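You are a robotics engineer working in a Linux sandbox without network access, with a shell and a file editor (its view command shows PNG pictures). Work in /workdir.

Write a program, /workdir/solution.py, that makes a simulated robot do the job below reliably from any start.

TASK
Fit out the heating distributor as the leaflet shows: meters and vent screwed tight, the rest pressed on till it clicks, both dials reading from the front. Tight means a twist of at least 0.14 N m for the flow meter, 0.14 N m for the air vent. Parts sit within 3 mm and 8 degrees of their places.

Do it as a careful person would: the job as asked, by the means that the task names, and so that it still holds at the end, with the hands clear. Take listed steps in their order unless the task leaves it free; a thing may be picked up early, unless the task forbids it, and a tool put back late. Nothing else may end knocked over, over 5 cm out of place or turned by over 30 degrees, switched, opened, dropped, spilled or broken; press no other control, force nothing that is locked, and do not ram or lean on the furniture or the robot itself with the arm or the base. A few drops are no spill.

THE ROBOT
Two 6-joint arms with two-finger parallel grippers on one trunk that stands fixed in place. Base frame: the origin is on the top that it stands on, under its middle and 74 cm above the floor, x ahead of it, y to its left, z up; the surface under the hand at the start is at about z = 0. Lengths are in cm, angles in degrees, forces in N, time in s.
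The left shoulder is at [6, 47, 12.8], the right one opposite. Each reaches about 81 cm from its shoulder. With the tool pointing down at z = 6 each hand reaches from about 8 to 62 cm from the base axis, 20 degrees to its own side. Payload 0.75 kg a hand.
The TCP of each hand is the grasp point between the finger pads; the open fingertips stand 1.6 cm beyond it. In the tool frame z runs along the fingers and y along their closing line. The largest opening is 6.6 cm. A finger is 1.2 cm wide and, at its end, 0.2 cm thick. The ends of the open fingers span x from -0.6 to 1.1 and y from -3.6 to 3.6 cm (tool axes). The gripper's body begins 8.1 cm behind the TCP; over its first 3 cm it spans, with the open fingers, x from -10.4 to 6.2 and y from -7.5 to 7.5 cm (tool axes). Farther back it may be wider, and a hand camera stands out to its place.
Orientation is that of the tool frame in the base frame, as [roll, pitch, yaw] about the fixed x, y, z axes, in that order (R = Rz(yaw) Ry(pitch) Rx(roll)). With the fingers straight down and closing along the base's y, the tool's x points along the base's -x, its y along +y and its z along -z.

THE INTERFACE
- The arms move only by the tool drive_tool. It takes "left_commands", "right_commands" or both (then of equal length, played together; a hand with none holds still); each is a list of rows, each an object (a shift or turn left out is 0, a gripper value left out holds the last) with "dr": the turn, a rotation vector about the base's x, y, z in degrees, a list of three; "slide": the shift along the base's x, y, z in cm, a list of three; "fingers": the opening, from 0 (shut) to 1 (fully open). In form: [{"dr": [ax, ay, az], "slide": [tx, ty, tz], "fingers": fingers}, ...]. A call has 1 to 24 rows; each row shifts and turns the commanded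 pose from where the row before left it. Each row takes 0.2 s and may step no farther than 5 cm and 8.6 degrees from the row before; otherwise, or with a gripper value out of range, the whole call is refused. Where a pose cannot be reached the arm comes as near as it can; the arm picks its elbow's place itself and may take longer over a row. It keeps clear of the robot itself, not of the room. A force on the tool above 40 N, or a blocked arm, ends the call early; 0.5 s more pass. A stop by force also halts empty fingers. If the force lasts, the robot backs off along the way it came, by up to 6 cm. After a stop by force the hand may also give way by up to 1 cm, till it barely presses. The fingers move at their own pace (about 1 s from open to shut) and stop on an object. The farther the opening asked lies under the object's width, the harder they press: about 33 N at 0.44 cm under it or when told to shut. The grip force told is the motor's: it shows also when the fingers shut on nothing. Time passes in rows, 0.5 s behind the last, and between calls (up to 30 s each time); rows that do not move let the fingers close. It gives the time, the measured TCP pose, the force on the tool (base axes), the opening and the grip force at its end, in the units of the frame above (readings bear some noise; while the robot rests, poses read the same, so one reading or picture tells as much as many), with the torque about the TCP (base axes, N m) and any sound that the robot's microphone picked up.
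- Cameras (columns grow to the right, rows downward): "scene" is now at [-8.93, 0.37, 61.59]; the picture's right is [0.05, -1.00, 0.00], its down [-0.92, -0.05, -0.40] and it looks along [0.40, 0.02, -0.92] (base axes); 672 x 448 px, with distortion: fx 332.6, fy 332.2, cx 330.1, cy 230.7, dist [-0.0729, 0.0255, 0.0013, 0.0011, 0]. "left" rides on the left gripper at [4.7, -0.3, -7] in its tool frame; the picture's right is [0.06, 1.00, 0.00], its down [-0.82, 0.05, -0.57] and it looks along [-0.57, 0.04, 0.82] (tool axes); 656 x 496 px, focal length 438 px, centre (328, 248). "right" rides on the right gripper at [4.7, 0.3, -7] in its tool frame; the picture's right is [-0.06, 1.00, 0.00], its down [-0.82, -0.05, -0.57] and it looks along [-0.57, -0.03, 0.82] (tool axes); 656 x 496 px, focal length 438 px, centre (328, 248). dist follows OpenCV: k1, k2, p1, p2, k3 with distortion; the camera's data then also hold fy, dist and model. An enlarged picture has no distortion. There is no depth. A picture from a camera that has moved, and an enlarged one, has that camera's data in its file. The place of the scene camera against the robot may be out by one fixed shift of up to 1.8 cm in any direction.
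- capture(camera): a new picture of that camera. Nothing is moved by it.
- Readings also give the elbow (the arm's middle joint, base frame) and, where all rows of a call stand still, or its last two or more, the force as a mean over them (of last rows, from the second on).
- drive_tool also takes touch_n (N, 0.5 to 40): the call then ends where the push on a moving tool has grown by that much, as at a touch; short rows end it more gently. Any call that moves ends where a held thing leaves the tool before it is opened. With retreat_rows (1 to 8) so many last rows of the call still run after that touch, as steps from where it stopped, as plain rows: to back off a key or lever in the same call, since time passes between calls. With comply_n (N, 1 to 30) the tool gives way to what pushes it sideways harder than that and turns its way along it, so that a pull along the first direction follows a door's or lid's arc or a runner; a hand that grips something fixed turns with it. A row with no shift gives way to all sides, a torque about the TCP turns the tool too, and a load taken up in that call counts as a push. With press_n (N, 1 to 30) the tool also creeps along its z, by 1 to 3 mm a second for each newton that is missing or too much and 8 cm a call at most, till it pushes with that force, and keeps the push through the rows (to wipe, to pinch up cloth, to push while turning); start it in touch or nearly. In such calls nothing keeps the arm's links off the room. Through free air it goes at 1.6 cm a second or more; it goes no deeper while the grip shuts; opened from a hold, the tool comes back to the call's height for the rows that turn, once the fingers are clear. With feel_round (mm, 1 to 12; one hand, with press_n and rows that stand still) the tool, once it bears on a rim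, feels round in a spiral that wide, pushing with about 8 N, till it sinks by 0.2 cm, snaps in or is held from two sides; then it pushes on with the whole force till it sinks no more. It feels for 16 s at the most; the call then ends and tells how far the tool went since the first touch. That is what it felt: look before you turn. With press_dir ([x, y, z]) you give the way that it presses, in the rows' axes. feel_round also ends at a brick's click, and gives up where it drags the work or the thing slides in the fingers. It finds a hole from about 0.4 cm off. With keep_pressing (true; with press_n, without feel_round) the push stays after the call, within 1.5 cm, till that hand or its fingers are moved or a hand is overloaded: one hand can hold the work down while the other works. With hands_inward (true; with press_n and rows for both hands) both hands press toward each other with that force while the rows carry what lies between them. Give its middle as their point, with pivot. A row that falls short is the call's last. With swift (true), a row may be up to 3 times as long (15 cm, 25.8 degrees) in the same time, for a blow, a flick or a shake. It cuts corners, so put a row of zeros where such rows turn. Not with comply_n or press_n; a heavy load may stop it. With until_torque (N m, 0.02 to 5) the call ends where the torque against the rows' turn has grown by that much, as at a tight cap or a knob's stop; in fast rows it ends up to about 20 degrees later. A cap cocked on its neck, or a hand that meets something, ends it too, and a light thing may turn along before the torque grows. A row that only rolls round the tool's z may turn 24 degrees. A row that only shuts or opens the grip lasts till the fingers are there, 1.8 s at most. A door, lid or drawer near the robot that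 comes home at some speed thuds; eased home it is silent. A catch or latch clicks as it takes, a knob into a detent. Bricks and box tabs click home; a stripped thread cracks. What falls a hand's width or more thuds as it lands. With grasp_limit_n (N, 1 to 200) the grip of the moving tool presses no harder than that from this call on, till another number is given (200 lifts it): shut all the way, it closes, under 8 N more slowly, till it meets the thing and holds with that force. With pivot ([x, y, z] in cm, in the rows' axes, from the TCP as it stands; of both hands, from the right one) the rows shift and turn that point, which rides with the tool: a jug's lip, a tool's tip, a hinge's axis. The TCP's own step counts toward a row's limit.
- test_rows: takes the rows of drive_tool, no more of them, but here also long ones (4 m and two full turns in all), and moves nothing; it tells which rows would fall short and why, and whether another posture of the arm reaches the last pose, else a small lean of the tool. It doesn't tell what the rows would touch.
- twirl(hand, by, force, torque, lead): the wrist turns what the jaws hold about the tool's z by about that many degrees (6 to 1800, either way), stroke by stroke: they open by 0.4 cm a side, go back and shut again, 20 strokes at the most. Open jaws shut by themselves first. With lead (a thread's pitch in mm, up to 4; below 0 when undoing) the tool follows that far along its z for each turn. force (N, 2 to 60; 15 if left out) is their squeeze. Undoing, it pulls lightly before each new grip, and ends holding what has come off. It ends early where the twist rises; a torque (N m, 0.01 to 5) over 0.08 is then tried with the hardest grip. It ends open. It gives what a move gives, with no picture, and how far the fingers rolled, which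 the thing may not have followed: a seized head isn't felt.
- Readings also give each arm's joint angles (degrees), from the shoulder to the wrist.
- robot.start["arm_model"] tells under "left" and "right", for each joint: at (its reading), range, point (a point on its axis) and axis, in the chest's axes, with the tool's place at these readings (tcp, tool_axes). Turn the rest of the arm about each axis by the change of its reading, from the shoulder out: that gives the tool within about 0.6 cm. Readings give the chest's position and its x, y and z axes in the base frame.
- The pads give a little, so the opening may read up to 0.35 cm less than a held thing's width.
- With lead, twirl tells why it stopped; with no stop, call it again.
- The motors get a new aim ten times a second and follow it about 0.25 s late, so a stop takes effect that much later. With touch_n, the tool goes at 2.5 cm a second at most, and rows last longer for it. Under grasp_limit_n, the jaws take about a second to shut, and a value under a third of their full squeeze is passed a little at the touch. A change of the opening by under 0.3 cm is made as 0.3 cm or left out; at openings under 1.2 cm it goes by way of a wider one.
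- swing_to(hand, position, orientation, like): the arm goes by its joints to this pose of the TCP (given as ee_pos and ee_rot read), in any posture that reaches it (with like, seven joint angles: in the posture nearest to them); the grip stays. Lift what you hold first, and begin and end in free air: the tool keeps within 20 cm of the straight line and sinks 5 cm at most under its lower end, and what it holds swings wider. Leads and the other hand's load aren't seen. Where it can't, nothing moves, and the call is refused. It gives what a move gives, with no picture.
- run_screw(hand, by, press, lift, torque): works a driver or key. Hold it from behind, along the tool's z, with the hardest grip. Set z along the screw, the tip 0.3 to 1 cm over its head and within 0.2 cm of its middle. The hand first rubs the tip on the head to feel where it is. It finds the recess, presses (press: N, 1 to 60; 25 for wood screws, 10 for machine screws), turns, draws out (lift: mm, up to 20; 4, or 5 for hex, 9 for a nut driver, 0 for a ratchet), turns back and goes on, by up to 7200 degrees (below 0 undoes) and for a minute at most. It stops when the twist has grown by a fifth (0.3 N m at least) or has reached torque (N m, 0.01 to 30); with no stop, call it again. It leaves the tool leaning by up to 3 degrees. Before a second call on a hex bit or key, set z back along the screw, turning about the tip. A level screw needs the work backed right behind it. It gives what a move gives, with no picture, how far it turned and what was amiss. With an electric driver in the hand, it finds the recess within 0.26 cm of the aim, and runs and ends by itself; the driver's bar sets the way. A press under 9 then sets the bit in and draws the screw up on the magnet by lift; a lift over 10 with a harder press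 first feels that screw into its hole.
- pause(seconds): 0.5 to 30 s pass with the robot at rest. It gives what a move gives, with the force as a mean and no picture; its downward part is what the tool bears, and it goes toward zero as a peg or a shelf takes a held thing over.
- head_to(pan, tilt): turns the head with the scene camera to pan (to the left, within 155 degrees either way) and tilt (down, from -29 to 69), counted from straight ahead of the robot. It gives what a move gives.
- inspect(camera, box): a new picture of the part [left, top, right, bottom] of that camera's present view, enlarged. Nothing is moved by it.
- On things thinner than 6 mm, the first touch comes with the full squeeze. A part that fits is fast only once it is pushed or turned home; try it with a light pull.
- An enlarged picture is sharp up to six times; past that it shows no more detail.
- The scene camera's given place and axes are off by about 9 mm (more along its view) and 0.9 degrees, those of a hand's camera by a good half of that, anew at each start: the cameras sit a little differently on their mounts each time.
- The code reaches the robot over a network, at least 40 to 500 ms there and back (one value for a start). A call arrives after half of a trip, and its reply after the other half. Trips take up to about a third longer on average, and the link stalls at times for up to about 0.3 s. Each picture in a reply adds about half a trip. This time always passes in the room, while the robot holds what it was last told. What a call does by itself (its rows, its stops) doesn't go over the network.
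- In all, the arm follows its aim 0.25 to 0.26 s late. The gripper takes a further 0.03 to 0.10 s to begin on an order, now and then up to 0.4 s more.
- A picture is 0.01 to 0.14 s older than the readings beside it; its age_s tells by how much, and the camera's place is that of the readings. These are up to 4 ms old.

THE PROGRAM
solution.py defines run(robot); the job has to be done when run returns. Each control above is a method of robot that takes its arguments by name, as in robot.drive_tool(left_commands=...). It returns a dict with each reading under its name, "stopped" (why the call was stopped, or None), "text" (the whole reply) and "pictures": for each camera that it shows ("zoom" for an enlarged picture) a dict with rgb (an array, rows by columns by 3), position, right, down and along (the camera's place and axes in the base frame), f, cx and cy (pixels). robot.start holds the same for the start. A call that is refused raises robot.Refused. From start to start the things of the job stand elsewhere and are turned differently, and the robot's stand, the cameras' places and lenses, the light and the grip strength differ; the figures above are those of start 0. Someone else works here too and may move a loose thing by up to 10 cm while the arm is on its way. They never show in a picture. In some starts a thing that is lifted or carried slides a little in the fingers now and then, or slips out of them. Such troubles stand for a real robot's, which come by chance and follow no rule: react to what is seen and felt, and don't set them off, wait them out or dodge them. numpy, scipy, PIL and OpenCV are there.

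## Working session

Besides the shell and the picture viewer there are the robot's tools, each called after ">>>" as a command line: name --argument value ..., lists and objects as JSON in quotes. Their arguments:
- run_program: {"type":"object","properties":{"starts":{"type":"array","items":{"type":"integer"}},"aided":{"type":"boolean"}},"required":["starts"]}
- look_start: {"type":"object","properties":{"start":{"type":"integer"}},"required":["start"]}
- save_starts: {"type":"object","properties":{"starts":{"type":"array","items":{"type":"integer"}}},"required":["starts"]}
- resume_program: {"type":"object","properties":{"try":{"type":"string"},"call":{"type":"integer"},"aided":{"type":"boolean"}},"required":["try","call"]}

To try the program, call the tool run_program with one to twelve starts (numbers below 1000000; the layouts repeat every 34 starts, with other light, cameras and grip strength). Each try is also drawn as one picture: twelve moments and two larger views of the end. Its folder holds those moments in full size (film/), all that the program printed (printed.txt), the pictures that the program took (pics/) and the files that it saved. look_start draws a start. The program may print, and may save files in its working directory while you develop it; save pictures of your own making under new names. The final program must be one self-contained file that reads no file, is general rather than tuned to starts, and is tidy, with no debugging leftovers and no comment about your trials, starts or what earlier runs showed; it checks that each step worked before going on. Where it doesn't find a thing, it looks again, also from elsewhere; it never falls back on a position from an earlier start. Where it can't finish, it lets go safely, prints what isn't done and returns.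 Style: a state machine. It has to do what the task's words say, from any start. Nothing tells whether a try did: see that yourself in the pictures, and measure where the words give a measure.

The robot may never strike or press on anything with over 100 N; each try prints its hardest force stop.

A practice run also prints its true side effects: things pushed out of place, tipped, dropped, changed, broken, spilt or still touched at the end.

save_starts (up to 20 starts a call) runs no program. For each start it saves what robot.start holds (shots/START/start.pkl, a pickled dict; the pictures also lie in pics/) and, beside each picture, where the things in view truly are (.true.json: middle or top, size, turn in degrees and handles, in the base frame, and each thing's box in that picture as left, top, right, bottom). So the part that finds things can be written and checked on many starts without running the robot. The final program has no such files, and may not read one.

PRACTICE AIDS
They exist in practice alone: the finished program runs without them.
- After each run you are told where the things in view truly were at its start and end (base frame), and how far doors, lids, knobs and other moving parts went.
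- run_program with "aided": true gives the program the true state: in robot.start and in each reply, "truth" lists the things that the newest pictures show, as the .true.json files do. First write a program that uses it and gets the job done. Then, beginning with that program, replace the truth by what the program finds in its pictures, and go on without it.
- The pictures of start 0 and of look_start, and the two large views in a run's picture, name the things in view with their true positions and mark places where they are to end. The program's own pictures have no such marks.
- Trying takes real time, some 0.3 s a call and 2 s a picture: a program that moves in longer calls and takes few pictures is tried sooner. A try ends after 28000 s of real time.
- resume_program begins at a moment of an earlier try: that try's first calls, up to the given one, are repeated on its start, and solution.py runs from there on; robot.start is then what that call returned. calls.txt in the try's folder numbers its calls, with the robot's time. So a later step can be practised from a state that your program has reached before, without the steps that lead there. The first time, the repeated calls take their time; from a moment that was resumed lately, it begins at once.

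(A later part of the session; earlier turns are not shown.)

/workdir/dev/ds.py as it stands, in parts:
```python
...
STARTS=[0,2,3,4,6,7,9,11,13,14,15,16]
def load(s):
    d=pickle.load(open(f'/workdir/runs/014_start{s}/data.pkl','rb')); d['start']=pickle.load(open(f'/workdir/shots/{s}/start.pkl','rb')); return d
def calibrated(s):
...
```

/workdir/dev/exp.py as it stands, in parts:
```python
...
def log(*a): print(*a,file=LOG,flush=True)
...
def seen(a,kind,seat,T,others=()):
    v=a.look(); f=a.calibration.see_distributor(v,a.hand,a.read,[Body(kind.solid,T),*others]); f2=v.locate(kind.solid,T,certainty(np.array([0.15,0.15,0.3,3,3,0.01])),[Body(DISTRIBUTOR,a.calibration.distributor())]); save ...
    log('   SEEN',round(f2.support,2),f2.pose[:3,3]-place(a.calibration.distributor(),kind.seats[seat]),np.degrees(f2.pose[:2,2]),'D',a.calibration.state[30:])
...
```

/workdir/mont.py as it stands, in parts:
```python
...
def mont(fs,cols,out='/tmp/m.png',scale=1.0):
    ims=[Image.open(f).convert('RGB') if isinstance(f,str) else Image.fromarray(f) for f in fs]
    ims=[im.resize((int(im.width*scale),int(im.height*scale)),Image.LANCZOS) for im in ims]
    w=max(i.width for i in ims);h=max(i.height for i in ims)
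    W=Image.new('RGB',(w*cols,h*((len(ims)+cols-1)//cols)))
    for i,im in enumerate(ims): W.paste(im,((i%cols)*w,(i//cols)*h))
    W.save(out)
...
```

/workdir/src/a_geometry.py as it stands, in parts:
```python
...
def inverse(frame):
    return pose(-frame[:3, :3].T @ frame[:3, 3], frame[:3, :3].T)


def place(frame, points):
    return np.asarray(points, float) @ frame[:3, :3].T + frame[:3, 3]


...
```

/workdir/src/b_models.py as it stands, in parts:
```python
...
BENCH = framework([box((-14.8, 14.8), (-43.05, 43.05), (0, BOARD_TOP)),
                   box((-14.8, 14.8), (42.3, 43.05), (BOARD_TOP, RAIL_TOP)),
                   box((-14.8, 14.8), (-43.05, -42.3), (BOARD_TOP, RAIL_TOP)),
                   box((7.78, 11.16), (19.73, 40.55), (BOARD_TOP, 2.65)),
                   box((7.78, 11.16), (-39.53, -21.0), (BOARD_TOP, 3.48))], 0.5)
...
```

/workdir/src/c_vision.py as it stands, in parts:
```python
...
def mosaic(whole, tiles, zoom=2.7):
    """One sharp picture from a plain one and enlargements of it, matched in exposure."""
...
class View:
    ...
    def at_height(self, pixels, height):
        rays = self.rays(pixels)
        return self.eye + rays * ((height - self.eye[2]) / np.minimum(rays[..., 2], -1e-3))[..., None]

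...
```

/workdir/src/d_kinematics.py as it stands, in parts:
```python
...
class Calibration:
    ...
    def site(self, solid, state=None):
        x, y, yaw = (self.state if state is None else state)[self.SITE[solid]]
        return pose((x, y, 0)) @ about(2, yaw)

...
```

```bash
cd /workdir && cat dev/lib.py dev/ds.py dev/exp.py dev/x2.py dev/x3.py dev/colstat.py; cat mont.py; ls runs
```

```text
import sys,glob,pickle,time,json
sys.path.insert(0,'/workdir')
for _f in sorted(glob.glob('/workdir/src/*.py')): exec(compile(open(_f).read(),_f,'exec'))
from mont import mont
np.set_printoptions(precision=2,suppress=True,linewidth=170)
def draw(v,solid,T,others=(),img=None,scale=1,col=(0,255,0)):
    P,_=v.open_edges(solid,T,others); uv=v.pixels(place(T,P))
    if img is None: img=cv2.resize(v.rgb,None,fx=scale,fy=scale,interpolation=cv2.INTER_CUBIC)
    for u in (uv+0.5)*scale-0.5: cv2.circle(img,(int(u[0]*16),int(u[1]*16)),12,col,-1,cv2.LINE_AA,4)
    return img
def oldview(cal,pic):
    if pic['cam']=='scene': told=camera_pose(pic); return View(pic,cal.camera('scene',told)),told
    h=pic['hand']; q=joints_for(h,pose(pic['tp'],pic['tR']))
    return View(pic,cal.camera(h,q),finger_bodies(tool_at(h,q+cal.offsets(h)),pic['w'])),q
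def bundle(make,p,free,items,widths,reg=1.0):
    """items: [view,pose,prior,expected,others]"""
    for sg in widths:
        S=make(p); Ss=[make({**p,k:p[k]+1e-7}) for k in free]
        A=np.eye(len(free))*reg; b=np.zeros(len(free)); scs=[]
        for it in items:
            v,T,prior,T0,oth=it; f=v.refine(S,T0,prior,oth,T,(sg,sg)); T=it[1]=f.pose; scs.append(f.support)
            if f.count<20: continue
            eye=place(inverse(T),v.eye); P,D=S.edges(eye); ok=v.shows(place(T,P),oth)&(S.depth(eye,unit(P-eye))>length(P-eye)-0.25)
            uv,nn,J=v.outline(T,P[ok],D[ok]); off,w=v.steps_across(uv,nn,int(2.5*sg+2))
            e=w*np.exp(-0.5*(off/sg)**2); tot=e.sum(1); tgt=(e*off).sum(1)/(tot+1e-9); W=tot/(tot+0.3)/6/sg**2; K=[]
            for s2 in Ss:
                P2=s2.edges(eye)[0]
                K.append(((v.pixels(place(T,P2[ok]))-uv)*nn).sum(1)/1e-7 if len(P2)==len(P) else np.zeros(ok.sum()))
            K=np.clip(np.array(K).T,-500,500); H=(J.T*W)@J+prior; C=(K.T*W)@J
            A+=(K.T*W)@K-C@np.linalg.solve(H,C.T); b+=(K.T*W)@tgt-C@np.linalg.solve(H,(J.T*W)@tgt-prior@twist_to(T0,T))
        for k,x in zip(free,np.linalg.solve(A,b)): p[k]+=1.2*x
    return np.mean(scs)
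from lib import *
STARTS=[0,2,3,4,6,7,9,11,13,14,15,16]
def load(s):
    d=pickle.load(open(f'/workdir/runs/014_start{s}/data.pkl','rb')); d['start']=pickle.load(open(f'/workdir/shots/{s}/start.pkl','rb')); return d
def calibrated(s):
    d=load(s); cal=Calibration(d['start']); D=[t for t in d['truth'] if t['name']=='heating distributor'][0]
    for h in HANDS: cal.see_fingers(d['start']['pictures'][h],h)
    cal.set_site(DISTRIBUTOR,pose([*D['centre'][:2],0])@about(2,D['yaw']),0.1)
    t=[t for t in d['truth'] if t['name']=='air vent'][0]; cal.set_site(BENCH,pose([*t['centre'][:2],0])@about(2,t['yaw']+90)@pose([-9.47,37.17,0]),0.1); sup=[]
    v=cal.view(mosaic(d['plain'],d['scene']),'scene',camera_pose(d['plain']))
    mk=lambda p:cal.view(p,p['hand'],p['read'],p['w'])
    for w in [v]+d['hand']+[v]:
        w=w if w is v else mk(w); w.camera=cal.camera(*w.source)
        f=cal.see(w,DISTRIBUTOR); g=cal.see(w,BENCH,[Body(DISTRIBUTOR,cal.site(DISTRIBUTOR))]); sup.append('%d/%d'%(f.support*100 if f else 0,g.support*100 if g else 0))
    return d,cal,v,[mk(p) for p in d['hand']],' '.join(sup)
import pickle,time
np.set_printoptions(precision=2,suppress=True,linewidth=170)
LOG=open('log.txt','w')
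def log(*a): print(*a,file=LOG,flush=True)
class Spy:
    def __init__(s,r): s.r=r; s.start=r.start; s.Refused=r.Refused; s.n=0; s.last=r.start; s.verbose=False
    def __getattr__(s,name):
        def call(**k):
            x=getattr(s.r,name)(**k); s.n+=1; s.last=x
            extra=[l for l in x['text'].split('\n') if l.strip() and not l.startswith(('left_','right_','time_s','chest','head pan','left joints','right joints'))]
            if name not in('capture','inspect') and (extra or s.verbose): log('  #%d'%s.n,name,{a:b for a,b in k.items() if 'commands' not in a},'|'.join(extra)[:600],{a:b for a,b in x.items() if not a.startswith(('left','right','time_s','chest','head pan','pictures','text','truth','stopped'))})
            return x
        return call
def draw(v,solid,T,others=(),img=None,col=(0,255,0)):
    P,_=v.open_edges(solid,T,others); uv=v.pixels(place(T,P))
    if img is None: img=v.rgb.copy()
    for u in uv: cv2.circle(img,(int(u[0]*16),int(u[1]*16)),10,col,-1,cv2.LINE_AA,4)
    return img
NS=[0]
def save(img,name):
    NS[0]+=1; cv2.imwrite('v%03d_%s.jpg'%(NS[0],name),img[...,::-1])
def downward(hand,point,spin=0,lean=0):
    return pose(point)@about(2,bearing(np.asarray(point)-SHOULDER[hand])+spin)@about(1,-lean)@POINTING_DOWN
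def state(a,tag=''):
    r=a.reply; h=a.hand; t=a.tool
    log(tag,'t',r['time_s'],'p',t[:3,3],'z',np.degrees(t[:2,2]),'F',r[h+'_force'],'T',r[h+'_torque'],'w',r[h+'_width'],r[h+'_gripper_force'])
def truth(robot,name):
    x=robot.last.get('truth') or []
    x=x['things'] if isinstance(x,dict) else x
    return [t for t in x if t['name']==name]
def line_to(a,goal,**k):
    tw=twist_to(a.tool,goal); n=int(max(length(tw[:3])/2,length(tw[3:])/8))+1; t0=a.tool
    return a.follow([joints_for(a.hand,nudged(t0,tw*(i+1)/n)) for i in range(n)],**k)
def setup(robot,hands=HANDS):
    robot=Spy(robot); cal=Calibration(robot.start); arms={h:Arm(robot,h,cal) for h in HANDS}
    for h in HANDS: cal.see_fingers(robot.start['pictures'][h],h)
    D=truth(robot,'heating distributor')[0]; cal.set_distributor(pose([*D['centre'][:2],0])@about(2,D['yaw']),0.3)
    for h in hands:
        a=arms[h]; s=1 if h=='left' else -1; c=cal.distributor()[:3,3]
        for off,z,spin,lean in (((0,8*s),24,0,15),((2,10*s),19,40,5),((-3,6*s),19,-40,20),((0,4*s),15,0,15)):
            a.follow([joints_for(h,downward(h,[c[0]+off[0],c[1]+off[1],z],spin,lean))]); v=a.look(); f=cal.see_distributor(v,h,a.read); log(h,f and round(f.support,2))
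        a.follow([joints_for(h,downward(h,[28,42*s,22]))])
    log(cal.state)
    return robot,cal,arms
def find(a,kind,T,spread=(0.5,0.5,0.1,1,1,0.01),others=()):
    v=a.look(); f=v.locate(kind.solid,T,certainty(np.array(spread,float)),others); save(draw(v,kind.solid,f.pose,others),kind.name.split()[-1]); log('find',kind.name,round(f.support,2),f.count,twist_to(T,f.pose)); return f.pose

def pick(a,kind,T,height,spin=0,lean=0,limit=200):
    h=a.hand
    def grasp(T): return downward(h,T[:3,3]+Z*(height+(FINGERTIP if lean==0 else 1.0)*np.cos(np.radians(lean))),spin,lean)@pose([-0.15,0,0 if lean==0 else 0])
    def g_(T):
        g=downward(h,T[:3,3]+Z*height,spin,lean); return g@pose([-0.15,0,-FINGERTIP])
    a.follow([joints_for(h,shifted(g_(T),Z*12))]); line_to(a,shifted(g_(T),Z*7),opening=min(6.6,2*kind.radius+1.6)); T=find(a,kind,T)
    line_to(a,shifted(g_(T),Z*3)); T=find(a,kind,T,(0.2,0.2,0.1,1,1,0.01)); g=g_(T); line_to(a,shifted(g,Z*0.8)); line_to(a,g); a.settle(g); log('err',twist_to(a.tool,g))
    a.grip(0,grasp_limit_n=limit); state(a,'shut'); hold=inverse(a.tool)@T
    line_to(a,shifted(g,Z*3)); hold=inverse(a.tool)@find(a,kind,a.tool@hold,(0.2,0.2,0.2,3,3,0.01)); line_to(a,shifted(g,Z*17)); return hold
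def offer(a,kind,seat,hold,spin=0,lean=0,high=7,others=()):
    h=a.hand; cal=a.calibration
    def above(z):
        S=place(cal.distributor(),kind.seats[seat])+Z*z
        g=downward(h,S,spin,lean); P=g@hold; g=pose(axes=turn_between(P[:3,2],Z))@g; return shifted(g,S-(g@hold)[:3,3])
    a.follow([joints_for(h,above(high))]); line_to(a,above(kind.entry+1.0))
    v=a.look(); f=cal.see_distributor(v,h,a.read,[Body(kind.solid,a.tool@hold),*others]); f2=v.locate(kind.solid,v.camera@inverse(cal.mount(h))@hold,certainty(np.array([0.1,0.1,0.1,2,2,0.01])))
    save(draw(v,kind.solid,f2.pose,img=draw(v,DISTRIBUTOR,cal.distributor(),[Body(kind.solid,a.tool@hold),*others]),col=(255,0,255)),'over'); h2=cal.mount(h)@inverse(v.camera)@f2.pose; log('D',f and round(f.support,2),'hold change',twist_to(hold,h2)); hold=h2
    a.settle(above(kind.entry+0.3)); log('err',twist_to(a.tool,above(kind.entry+0.3)))
    return hold,above
def rel(a,kind,seat,hold):
    P=a.tool@hold; return np.r_[P[:3,3]-place(a.calibration.distributor(),kind.seats[seat]),np.degrees(P[:2,2])]
def seen(a,kind,seat,T,others=()):
    v=a.look(); f=a.calibration.see_distributor(v,a.hand,a.read,[Body(kind.solid,T),*others]); f2=v.locate(kind.solid,T,certainty(np.array([0.15,0.15,0.3,3,3,0.01])),[Body(DISTRIBUTOR,a.calibration.distributor())]); save(draw(v,kind.solid,f2.pose),'seen')
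    log('   SEEN',round(f2.support,2),f2.pose[:3,3]-place(a.calibration.distributor(),kind.seats[seat]),np.degrees(f2.pose[:2,2]),'D',a.calibration.state[30:])
def near(robot,name,p):
    L=truth(robot,name)
    if L: t=min(L,key=lambda t:length(np.array(t['centre'][:2])-p[:2])); return t['centre'],t['yaw'],t['tilt'],t['foot_top_z']
def push(a,goal,force,point=None):
    q=joints_for(a.hand,goal)-a.calibration.offsets(a.hand); J=jacobian(a.hand,q); F=-Z*force
    M=np.zeros(3) if point is None else np.cross(point-goal[:3,3],F)
    tau=np.degrees(J[:3].T@F)+J[3:].T@M; dq=tau/STIFFNESS
    c=tool_at(a.hand,q+a.lag(q,np.clip(dq/0.2,-1,1))+dq); log('   push',force,twist_to(goal,c)); return a.drive([c])
def screw(a,kind,seat,robot,limit,height):
    h=a.hand; cal=a.calibration; S=place(cal.distributor(),kind.seats[seat])
    def at(spin,dz): return downward(h,S+Z*(height+dz+FINGERTIP),spin)
    spin=0; sink=0.45
    for k in range(6):
        for s0 in np.arange(spin,-150,-50):
            a.follow([joints_for(h,at(s0-25,sink-0.1)),joints_for(h,at(s0-50,sink-0.1))],until_torque=0.22); state(a,'turn %d'%(s0-50)); log('      ',a.tool[:3,3]-S,near(robot,kind.name,S),a.reply['stopped'])
            if a.reply['stopped']: break
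        seen(a,kind,seat,pose(S+Z*sink))
        stopped=a.reply['stopped']; cur=wrap(bearing(-a.tool[:3,0])-bearing(S-SHOULDER[h]))
        a.grip(2*kind.radius+0.6); sink=max(0,sink-0.1)
        if stopped: return
        a.follow([joints_for(h,at(s,sink)) for s in np.linspace(cur,150,8)[1:]]); a.settle(at(150,sink)); a.grip(0,grasp_limit_n=limit); spin=150; state(a,'regrip')
def run(robot):
    robot,cal,arms=setup(robot,['left']); a=arms['left']; h='left'
    st=lambda n:[t for t in robot.start['truth'] if t['name']==n and t['tilt']<5]
    M=st('flow meter'); placed=[]
    for i in (0,1):
        hold=pick(a,METER,pose([*M[i+1]['centre'][:2],1.4]),2.1); hold,above=offer(a,METER,i,hold,others=placed)
        line_to(a,above(0.3)); log('rel',rel(a,METER,i,hold))
        screw(a,METER,i,robot,(15,200)[i],2.1); placed.append(Body(METER.solid,pose(place(cal.distributor(),METER.seats[i]))))
        line_to(a,shifted(a.tool,Z*7)); a.follow([joints_for(h,downward(h,[28,32,22]))])
    for kind,i,t,hh in ((COLLAR,0,st('lock collar')[0],0.25),(RING,0,st('adaptor ring')[3],0.2)):
        hold=pick(a,kind,pose([*t['centre'][:2],t['foot_top_z'][0]]),hh); hold,above=offer(a,kind,i,hold,high=8,others=placed)
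        for z in np.arange(kind.entry-0.3,0,-0.4):
            line_to(a,above(z)); state(a,'down'); log('   rel',z,rel(a,kind,i,hold))
        for F in (3,6,10,14,18,24):
            push(a,above(0),F); state(a,'push'); log('   rel',rel(a,kind,i,hold),near(robot,kind.name,above(0)[:3,3]))
        seen(a,kind,i,a.tool@hold); push(a,above(0),0); a.grip(2*kind.radius+0.8); line_to(a,shifted(a.tool,Z*7)); seen(a,kind,i,pose(place(cal.distributor(),kind.seats[i]))); a.follow([joints_for(h,downward(h,[28,32,22]))])
def aim(h,target,dist,spin=0,lean=0):
    g=downward(h,target,spin,lean); ray=np.array([-0.3,0,0.954]); return g@pose(-(np.array([4.7,0,-7])+ray*dist))
def run(robot):
    robot=Spy(robot); cal=Calibration(robot.start); arms={h:Arm(robot,h,cal) for h in HANDS}; out={'scene':[],'hand':[],'truth':robot.start['truth']}
    for h in HANDS:
        a=arms[h]; s=1 if h=='left' else -1; a.follow([joints_for(h,downward(h,[26,47*s,26]))])
    robot.head_to(pan=0,tilt=56); r=robot.capture(camera='scene'); out['plain']=r['pictures']['scene']; out['truth']=r['truth']
    for top in (70,219):
        for left in (0,224,448):
            r=robot.inspect(camera='scene',box=[left,top,left+224,top+149]); out['scene'].append(r['pictures']['zoom'])
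    c=np.array([t for t in out['truth'] if t['name']=='heating distributor'][0]['centre'])
    for h in HANDS:
        a=arms[h]; s=1 if h=='left' else -1
        for tg,dist,spin,lean in (([c[0],c[1]+5*s,8],25,0,10),([c[0],c[1]+7*s,8],20,45,0),([c[0]-2,c[1]+3*s,8],20,-40,20),([44,c[1]+8*s,1],36,0,0),([44,32*s,1],32,0,0),([27,30*s,1],32,0,0),([25,34*s,1],20,0,0)):
            q=joints_for(h,aim(h,np.array(tg,float),dist,spin,lean))
            while joint_margin(q)<8: lean+=5; q=joints_for(h,aim(h,np.array(tg,float),dist,spin,lean))
            a.follow([q]); r=robot.capture(camera=h); out['hand'].append(dict(r['pictures'][h],hand=h,read=a.read,w=a.opening,truth=r['truth']))
        a.follow([joints_for(h,downward(h,[26,47*s,26]))])
    pickle.dump(out,open('data.pkl','wb'))
from ds import *
G={'board':np.array([150,128,102.]),'wood':np.array([215,170,105.])}
S={k:[] for k in 'board wood red blue grey white black brass orange clear'.split()}; ratio=[]
for s in STARTS:
    d,cal,v,hv,sup=calibrated(s); B=cal.site(BENCH); D=Body(DISTRIBUTOR,cal.site(DISTRIBUTOR))
    if s in (0,15): print(s,sup,cal.state[30:])
    parts=[]
    for t in d['truth']:
        k={'flow meter':METER,'air vent':VENT,'lock collar':COLLAR,'adaptor ring':RING}.get(t['name'])
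        if k and t['tilt']<3: parts.append(Body(k.solid,pose([*t['centre'][:2],t['foot_top_z'][0]])))
    for w in [v]+hv:
        px=np.random.rand(4000,2)*(w.size-1); R=w.rays(px); col=w.rgb[px[:,1].astype(int),px[:,0].astype(int)].astype(float)
        P=w.at_height(px,1.2); L=place(inverse(B),P); free=np.isinf(first_hit([*w.blockers,D,*parts,Body(LEAFLET,B)],w.eye,R))&(R[:,2]<-0.2)
        bd=free&np.all(np.abs(L[:,:2])<BOARD_HALF-1.5,1); wd=free&~np.all(np.abs(L[:,:2])<BOARD_HALF+1,1)&(abs(L[:,1])<50)&(abs(L[:,0])<25)&(abs(abs(P[:,1])-47)+abs(P[:,0]-6)>22)
        if bd.sum()<100: continue
        gain=np.median(col[bd],0)/G['board']; S['board'].append(col[bd][:200]/gain); S['wood'].append(col[wd][:200]/gain)
        def take(name,pts,oth):
            ok=w.shows(pts,oth); u=w.pixels(pts[ok]).round().astype(int); S[name].append(w.rgb[u[:,1],u[:,0]]/gain)
        take('orange',place(B,[(x,y*RAIL_Y,RAIL_TOP) for x in np.arange(-14,14,1.) for y in (1,-1)]),parts)
        for t in d['truth']:
            if t['name']=='actuator head':
                c=np.array(t['centre']); pts=c+np.random.randn(60,3)*0.6; take('white',pts,[D])
        for b in parts+[D]:
            T=b.pose
            if b is not D:
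                f=w.refine(b.solid,T,certainty([0.2,0.2,0.05,1,1,0.01]),[D])
                if f.support<0.5 or f.count<100: continue
                T=f.pose
            pts=place(T,b.solid.middle+(np.random.rand(3000 if b is D else 300,3)-0.5)*b.solid.size*2); R=unit(pts-w.eye); M=b.solid.meet(place(inverse(T),w.eye),R@T[:3,:3]); hit=np.isfinite(M.min(1)); pa=b.solid.paints[M.argmin(1)]
            for name in set(pa[hit]):
                if name=='grey' and b is D: continue
                m=hit&(pa==name); take(name,(w.eye+R[m]*M.min(1)[m,None])[:80],[x for x in parts+[D] if x is not b]+[Body(BENCH,B)])
def feat(c): l=np.log(c+12); return np.stack([l[...,0]-l[...,1],l[...,2]-l[...,1],l[...,1]],-1)
pickle.dump({k:np.vstack(x) for k,x in S.items()},open('cols.pkl','wb'))
for k,x in S.items():
    x=np.vstack(x); f=feat(x); print(k,len(x),np.median(x,0).round(),np.percentile(f,[5,25,50,75,95],axis=0).T.round(2).tolist())
import sys
from PIL import Image
def mont(fs,cols,out='/tmp/m.png',scale=1.0):
    ims=[Image.open(f).convert('RGB') if isinstance(f,str) else Image.fromarray(f) for f in fs]
    ims=[im.resize((int(im.width*scale),int(im.height*scale)),Image.LANCZOS) for im in ims]
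    w=max(i.width for i in ims);h=max(i.height for i in ims)
    W=Image.new('RGB',(w*cols,h*((len(ims)+cols-1)//cols)))
    for i,im in enumerate(ims): W.paste(im,((i%cols)*w,(i//cols)*h))
    W.save(out)
if __name__=='__main__':
    mont(sys.argv[3:],int(sys.argv[1]),scale=float(sys.argv[2]))
002_start0
003_start4
004_start1
005_start0
006_start0
006_start1
006_start2
006_start3
007_start0
007_start2
007_start3
008_start0
008_start1
009_start0
010_start0
011_start0
012_start0
013_start0
014_start0
014_start11
014_start13
014_start14
014_start15
014_start16
014_start2
014_start3
014_start4
014_start6
014_start7
014_start9
```

View /workdir/start0/pics/000_scene.png

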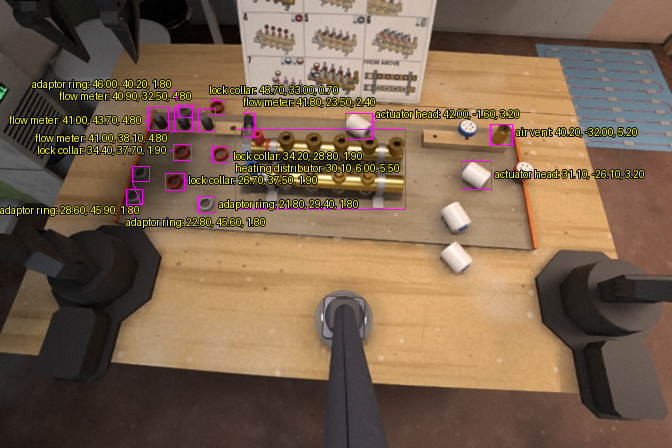

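```bash
cd /workdir && export OMP_NUM_THREADS=1 && cat > /tmp/a.py <<'E'
import sys; sys.path.insert(0,'/workdir/dev')
from ds import *
ims=[]
for s in STARTS:
    d=load(s); m=mosaic(d['plain'],d['scene']); ims.append(m['rgb']); 
print(m['rgb'].shape)
mont([i[130:640,230:1620] for i in ims[:6]],1,'/tmp/m1.png',0.75)
mont([i[130:640,230:1620] for i in ims[6:]],1,'/tmp/m2.png',0.75)
mont([ims[0]],1,'/tmp/m.png',1)
E
python3 /tmp/a.py
```

```text
(858, 1911, 3)
```

View /tmp/m.png

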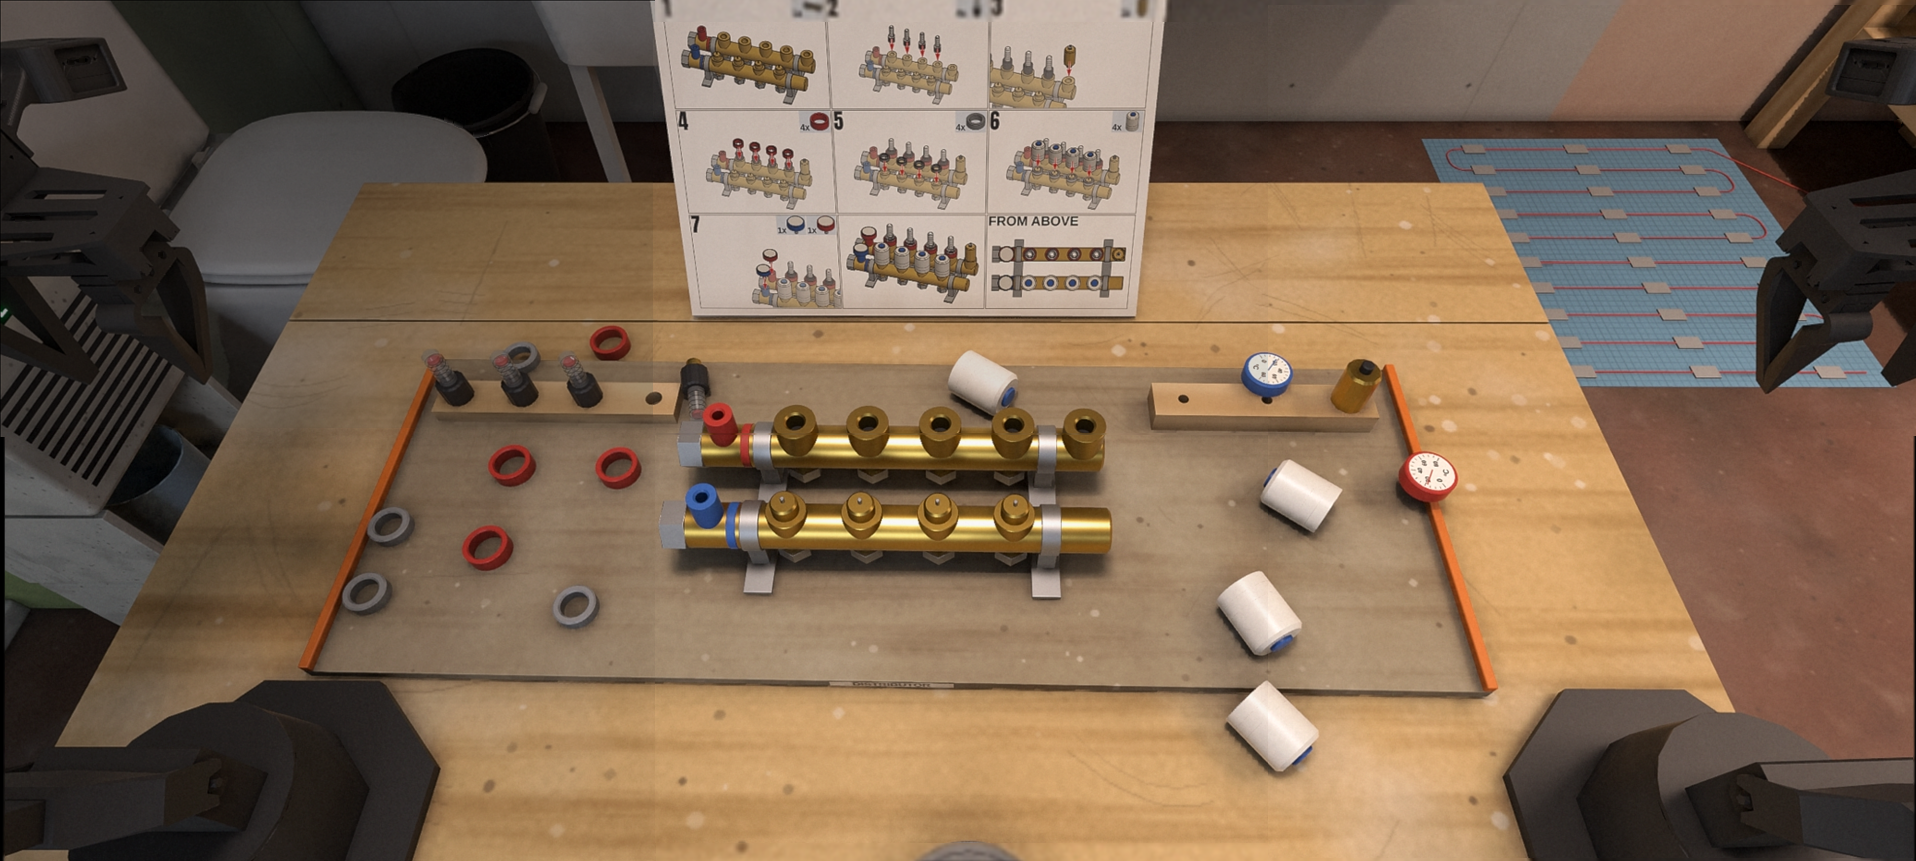

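```bash
cd /workdir && export OMP_NUM_THREADS=1 && cat > /tmp/a.py <<'E'
import sys; sys.path.insert(0,'/workdir/dev')
from ds import *
ims=[]
for s in STARTS:
    d=load(s); m=mosaic(d['plain'],d['scene']); ims.append(m['rgb']); 
mont([i[240:830,230:1620] for i in ims[1:]],2,'/tmp/m1.png',0.66)
E
python3 /tmp/a.py
```

```text
(no output)
```

View /tmp/m1.png

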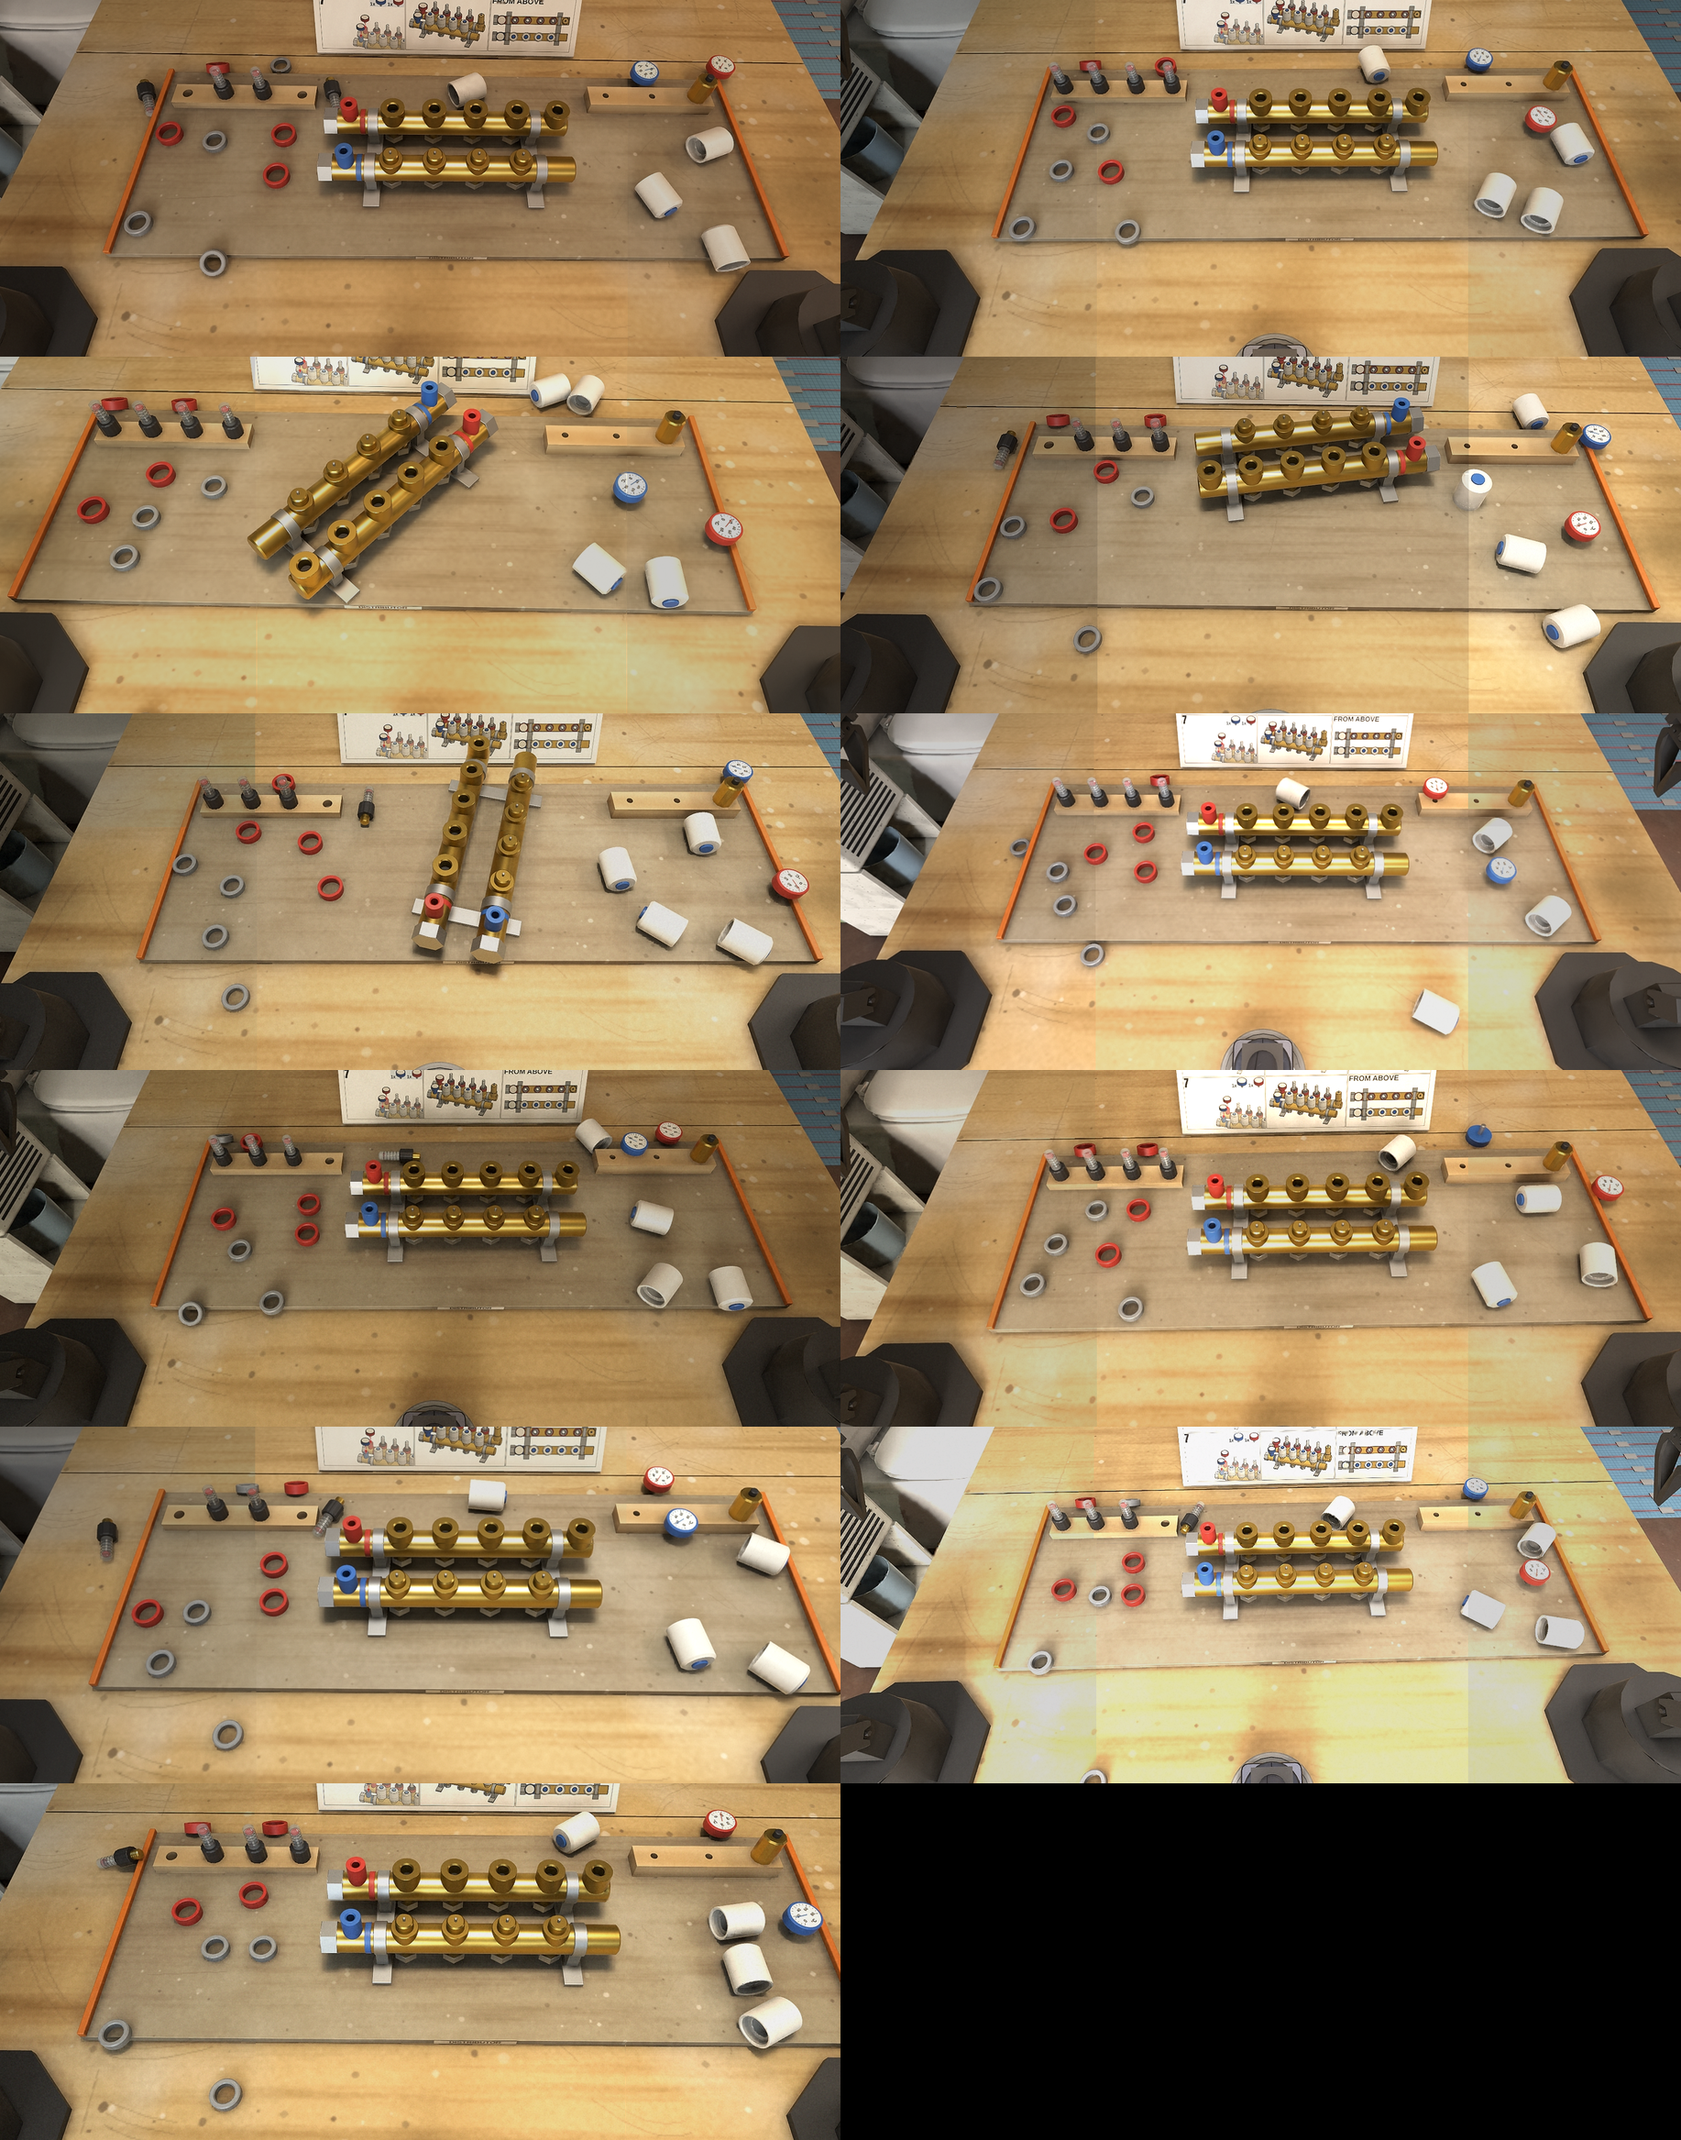

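```bash
cd /workdir && export OMP_NUM_THREADS=1
cat > /tmp/a.py <<'E'
import sys; sys.path.insert(0,'/workdir/dev')
from ds import *
import scipy; print(np.__version__,scipy.__version__,cv2.__version__,sys.version)
S=pickle.load(open('/workdir/dev/cols.pkl','rb'))
def feat(c): l=np.log(c+12); return np.stack([l[...,0]-l[...,1],l[...,2]-l[...,1],l[...,1]],-1)
ims=[]
for ax in (0,1):
  im=np.full((600,700,3),255,np.uint8)
  C=dict(board=(120,100,60),wood=(240,180,60),red=(255,0,0),blue=(0,0,255),grey=(0,160,160),white=(200,0,200),black=(0,0,0),brass=(0,170,0),orange=(255,110,0))
  for k,c in C.items():
    f=feat(S[k][np.random.randint(len(S[k]),size=1500)])
    u=((f[:,0]+0.6)*350 if ax==0 else (f[:,2]-3)*230).astype(int); v=((0.7-f[:,1])*330).astype(int)
    for a,b in zip(u,v): cv2.circle(im,(int(a),int(b)),1,c,-1)
  ims.append(im)
mont(ims,2)
d,cal,v,hv,sup=calibrated(0)
B=cal.site(BENCH); print(B[:2,3])
print(place(inverse(B),v.at_height(np.array([[362,184],[1492,184],[55,745],[1732,712],[438,768],[383,682],[265,682],[420,858],[1505,778],[1548,690],[1660,690],[965,843]]),0)))
print(v.at_height(np.array([[438,768],[383,682],[265,682],[420,858],[1505,778],[1548,690],[1660,690],[965,843]]),2))
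for s in STARTS:
    d=load(s); seen={}
    for p in d['hand']:
        for t in p['truth']:
            if 'dial' in t['name'] or 'therm' in t['name']: seen[t['name']]=(t['centre'],t['yaw'],t['tilt'],t['foot_top_z'])
    print(s,seen)
E
python3 /tmp/a.py
```

```text
2.3.5 1.16.1 4.12.0 3.13.15 (main, Aug  5 2026, 12:25:43) [GCC 15.3.0]
[30.94  5.1 ]
[[ 40.04  60.27   0.  ]
 [ 41.69 -61.07   0.  ]
 [-20.2   59.21   0.  ]
 [-15.5  -60.31   0.  ]
 [-21.25  31.38   0.  ]
 [-15.15  37.52   0.  ]
 [-15.32  46.26   0.  ]
 [-27.08  30.62   0.  ]
 [-20.46 -42.64   0.  ]
 [-14.12 -47.76   0.  ]
 [-13.96 -55.86  -0.  ]
 [-25.42  -5.48   0.  ]]
[[  9.7   35.71   2.  ]
 [ 15.71  41.56   2.  ]
 [ 15.69  50.03   2.  ]
 [  4.04  35.07   2.  ]
 [  9.26 -35.99   2.  ]
 [ 15.31 -41.05   2.  ]
 [ 15.33 -48.9    2.  ]
 [  5.06   0.08   2.  ]]
0 {}
2 {}
3 {}
4 {}
6 {}
7 {}
9 {}
11 {}
13 {}
14 {}
15 {}
16 {}
```

View /tmp/m.png

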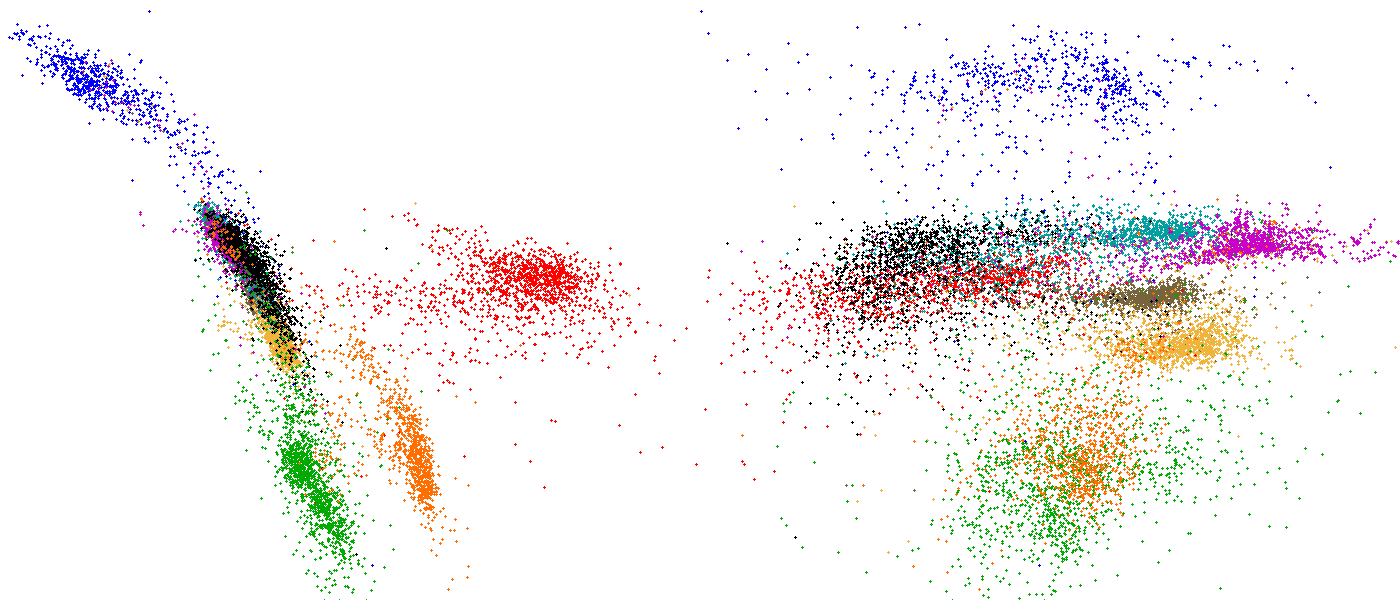

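```bash
cd /workdir && export OMP_NUM_THREADS=1 && cat > /tmp/a.py <<'E'
import sys; sys.path.insert(0,'/workdir/dev')
from ds import *
from collections import Counter
C=Counter(); ims=[]
for s in STARTS:
    d=load(s)
    for p in d['hand']:
        C.update(t['name'] for t in p['truth'])
        for t in p['truth']:
            if t['name'] not in('flow meter','heating distributor','air vent','lock collar','adaptor ring','actuator head'): print(s,t['name'],t['centre'],t['yaw'],t['tilt'],t['foot_top_z'])
print(C); print(len(d['hand'][11]['truth']),d['hand'][11]['truth'][-1])
d=load(0); mont([p['rgb'] for p in d['hand'][:3]+d['hand'][4:7]+d['hand'][7:8]+d['hand'][10:12]],3,scale=0.8)
E
python3 /tmp/a.py | tail -40
```

```text
Counter({'flow meter': 672, 'lock collar': 672, 'adaptor ring': 672, 'actuator head': 336, 'heating distributor': 168, 'air vent': 168})
16 {'name': 'actuator head', 'centre': [32.3, -36.7, 3.2], 'size': [4.0, 4.0, 5.1], 'yaw': -170.0, 'tilt': 90, 'foot_top_z': [0.9, 5.5]}
```

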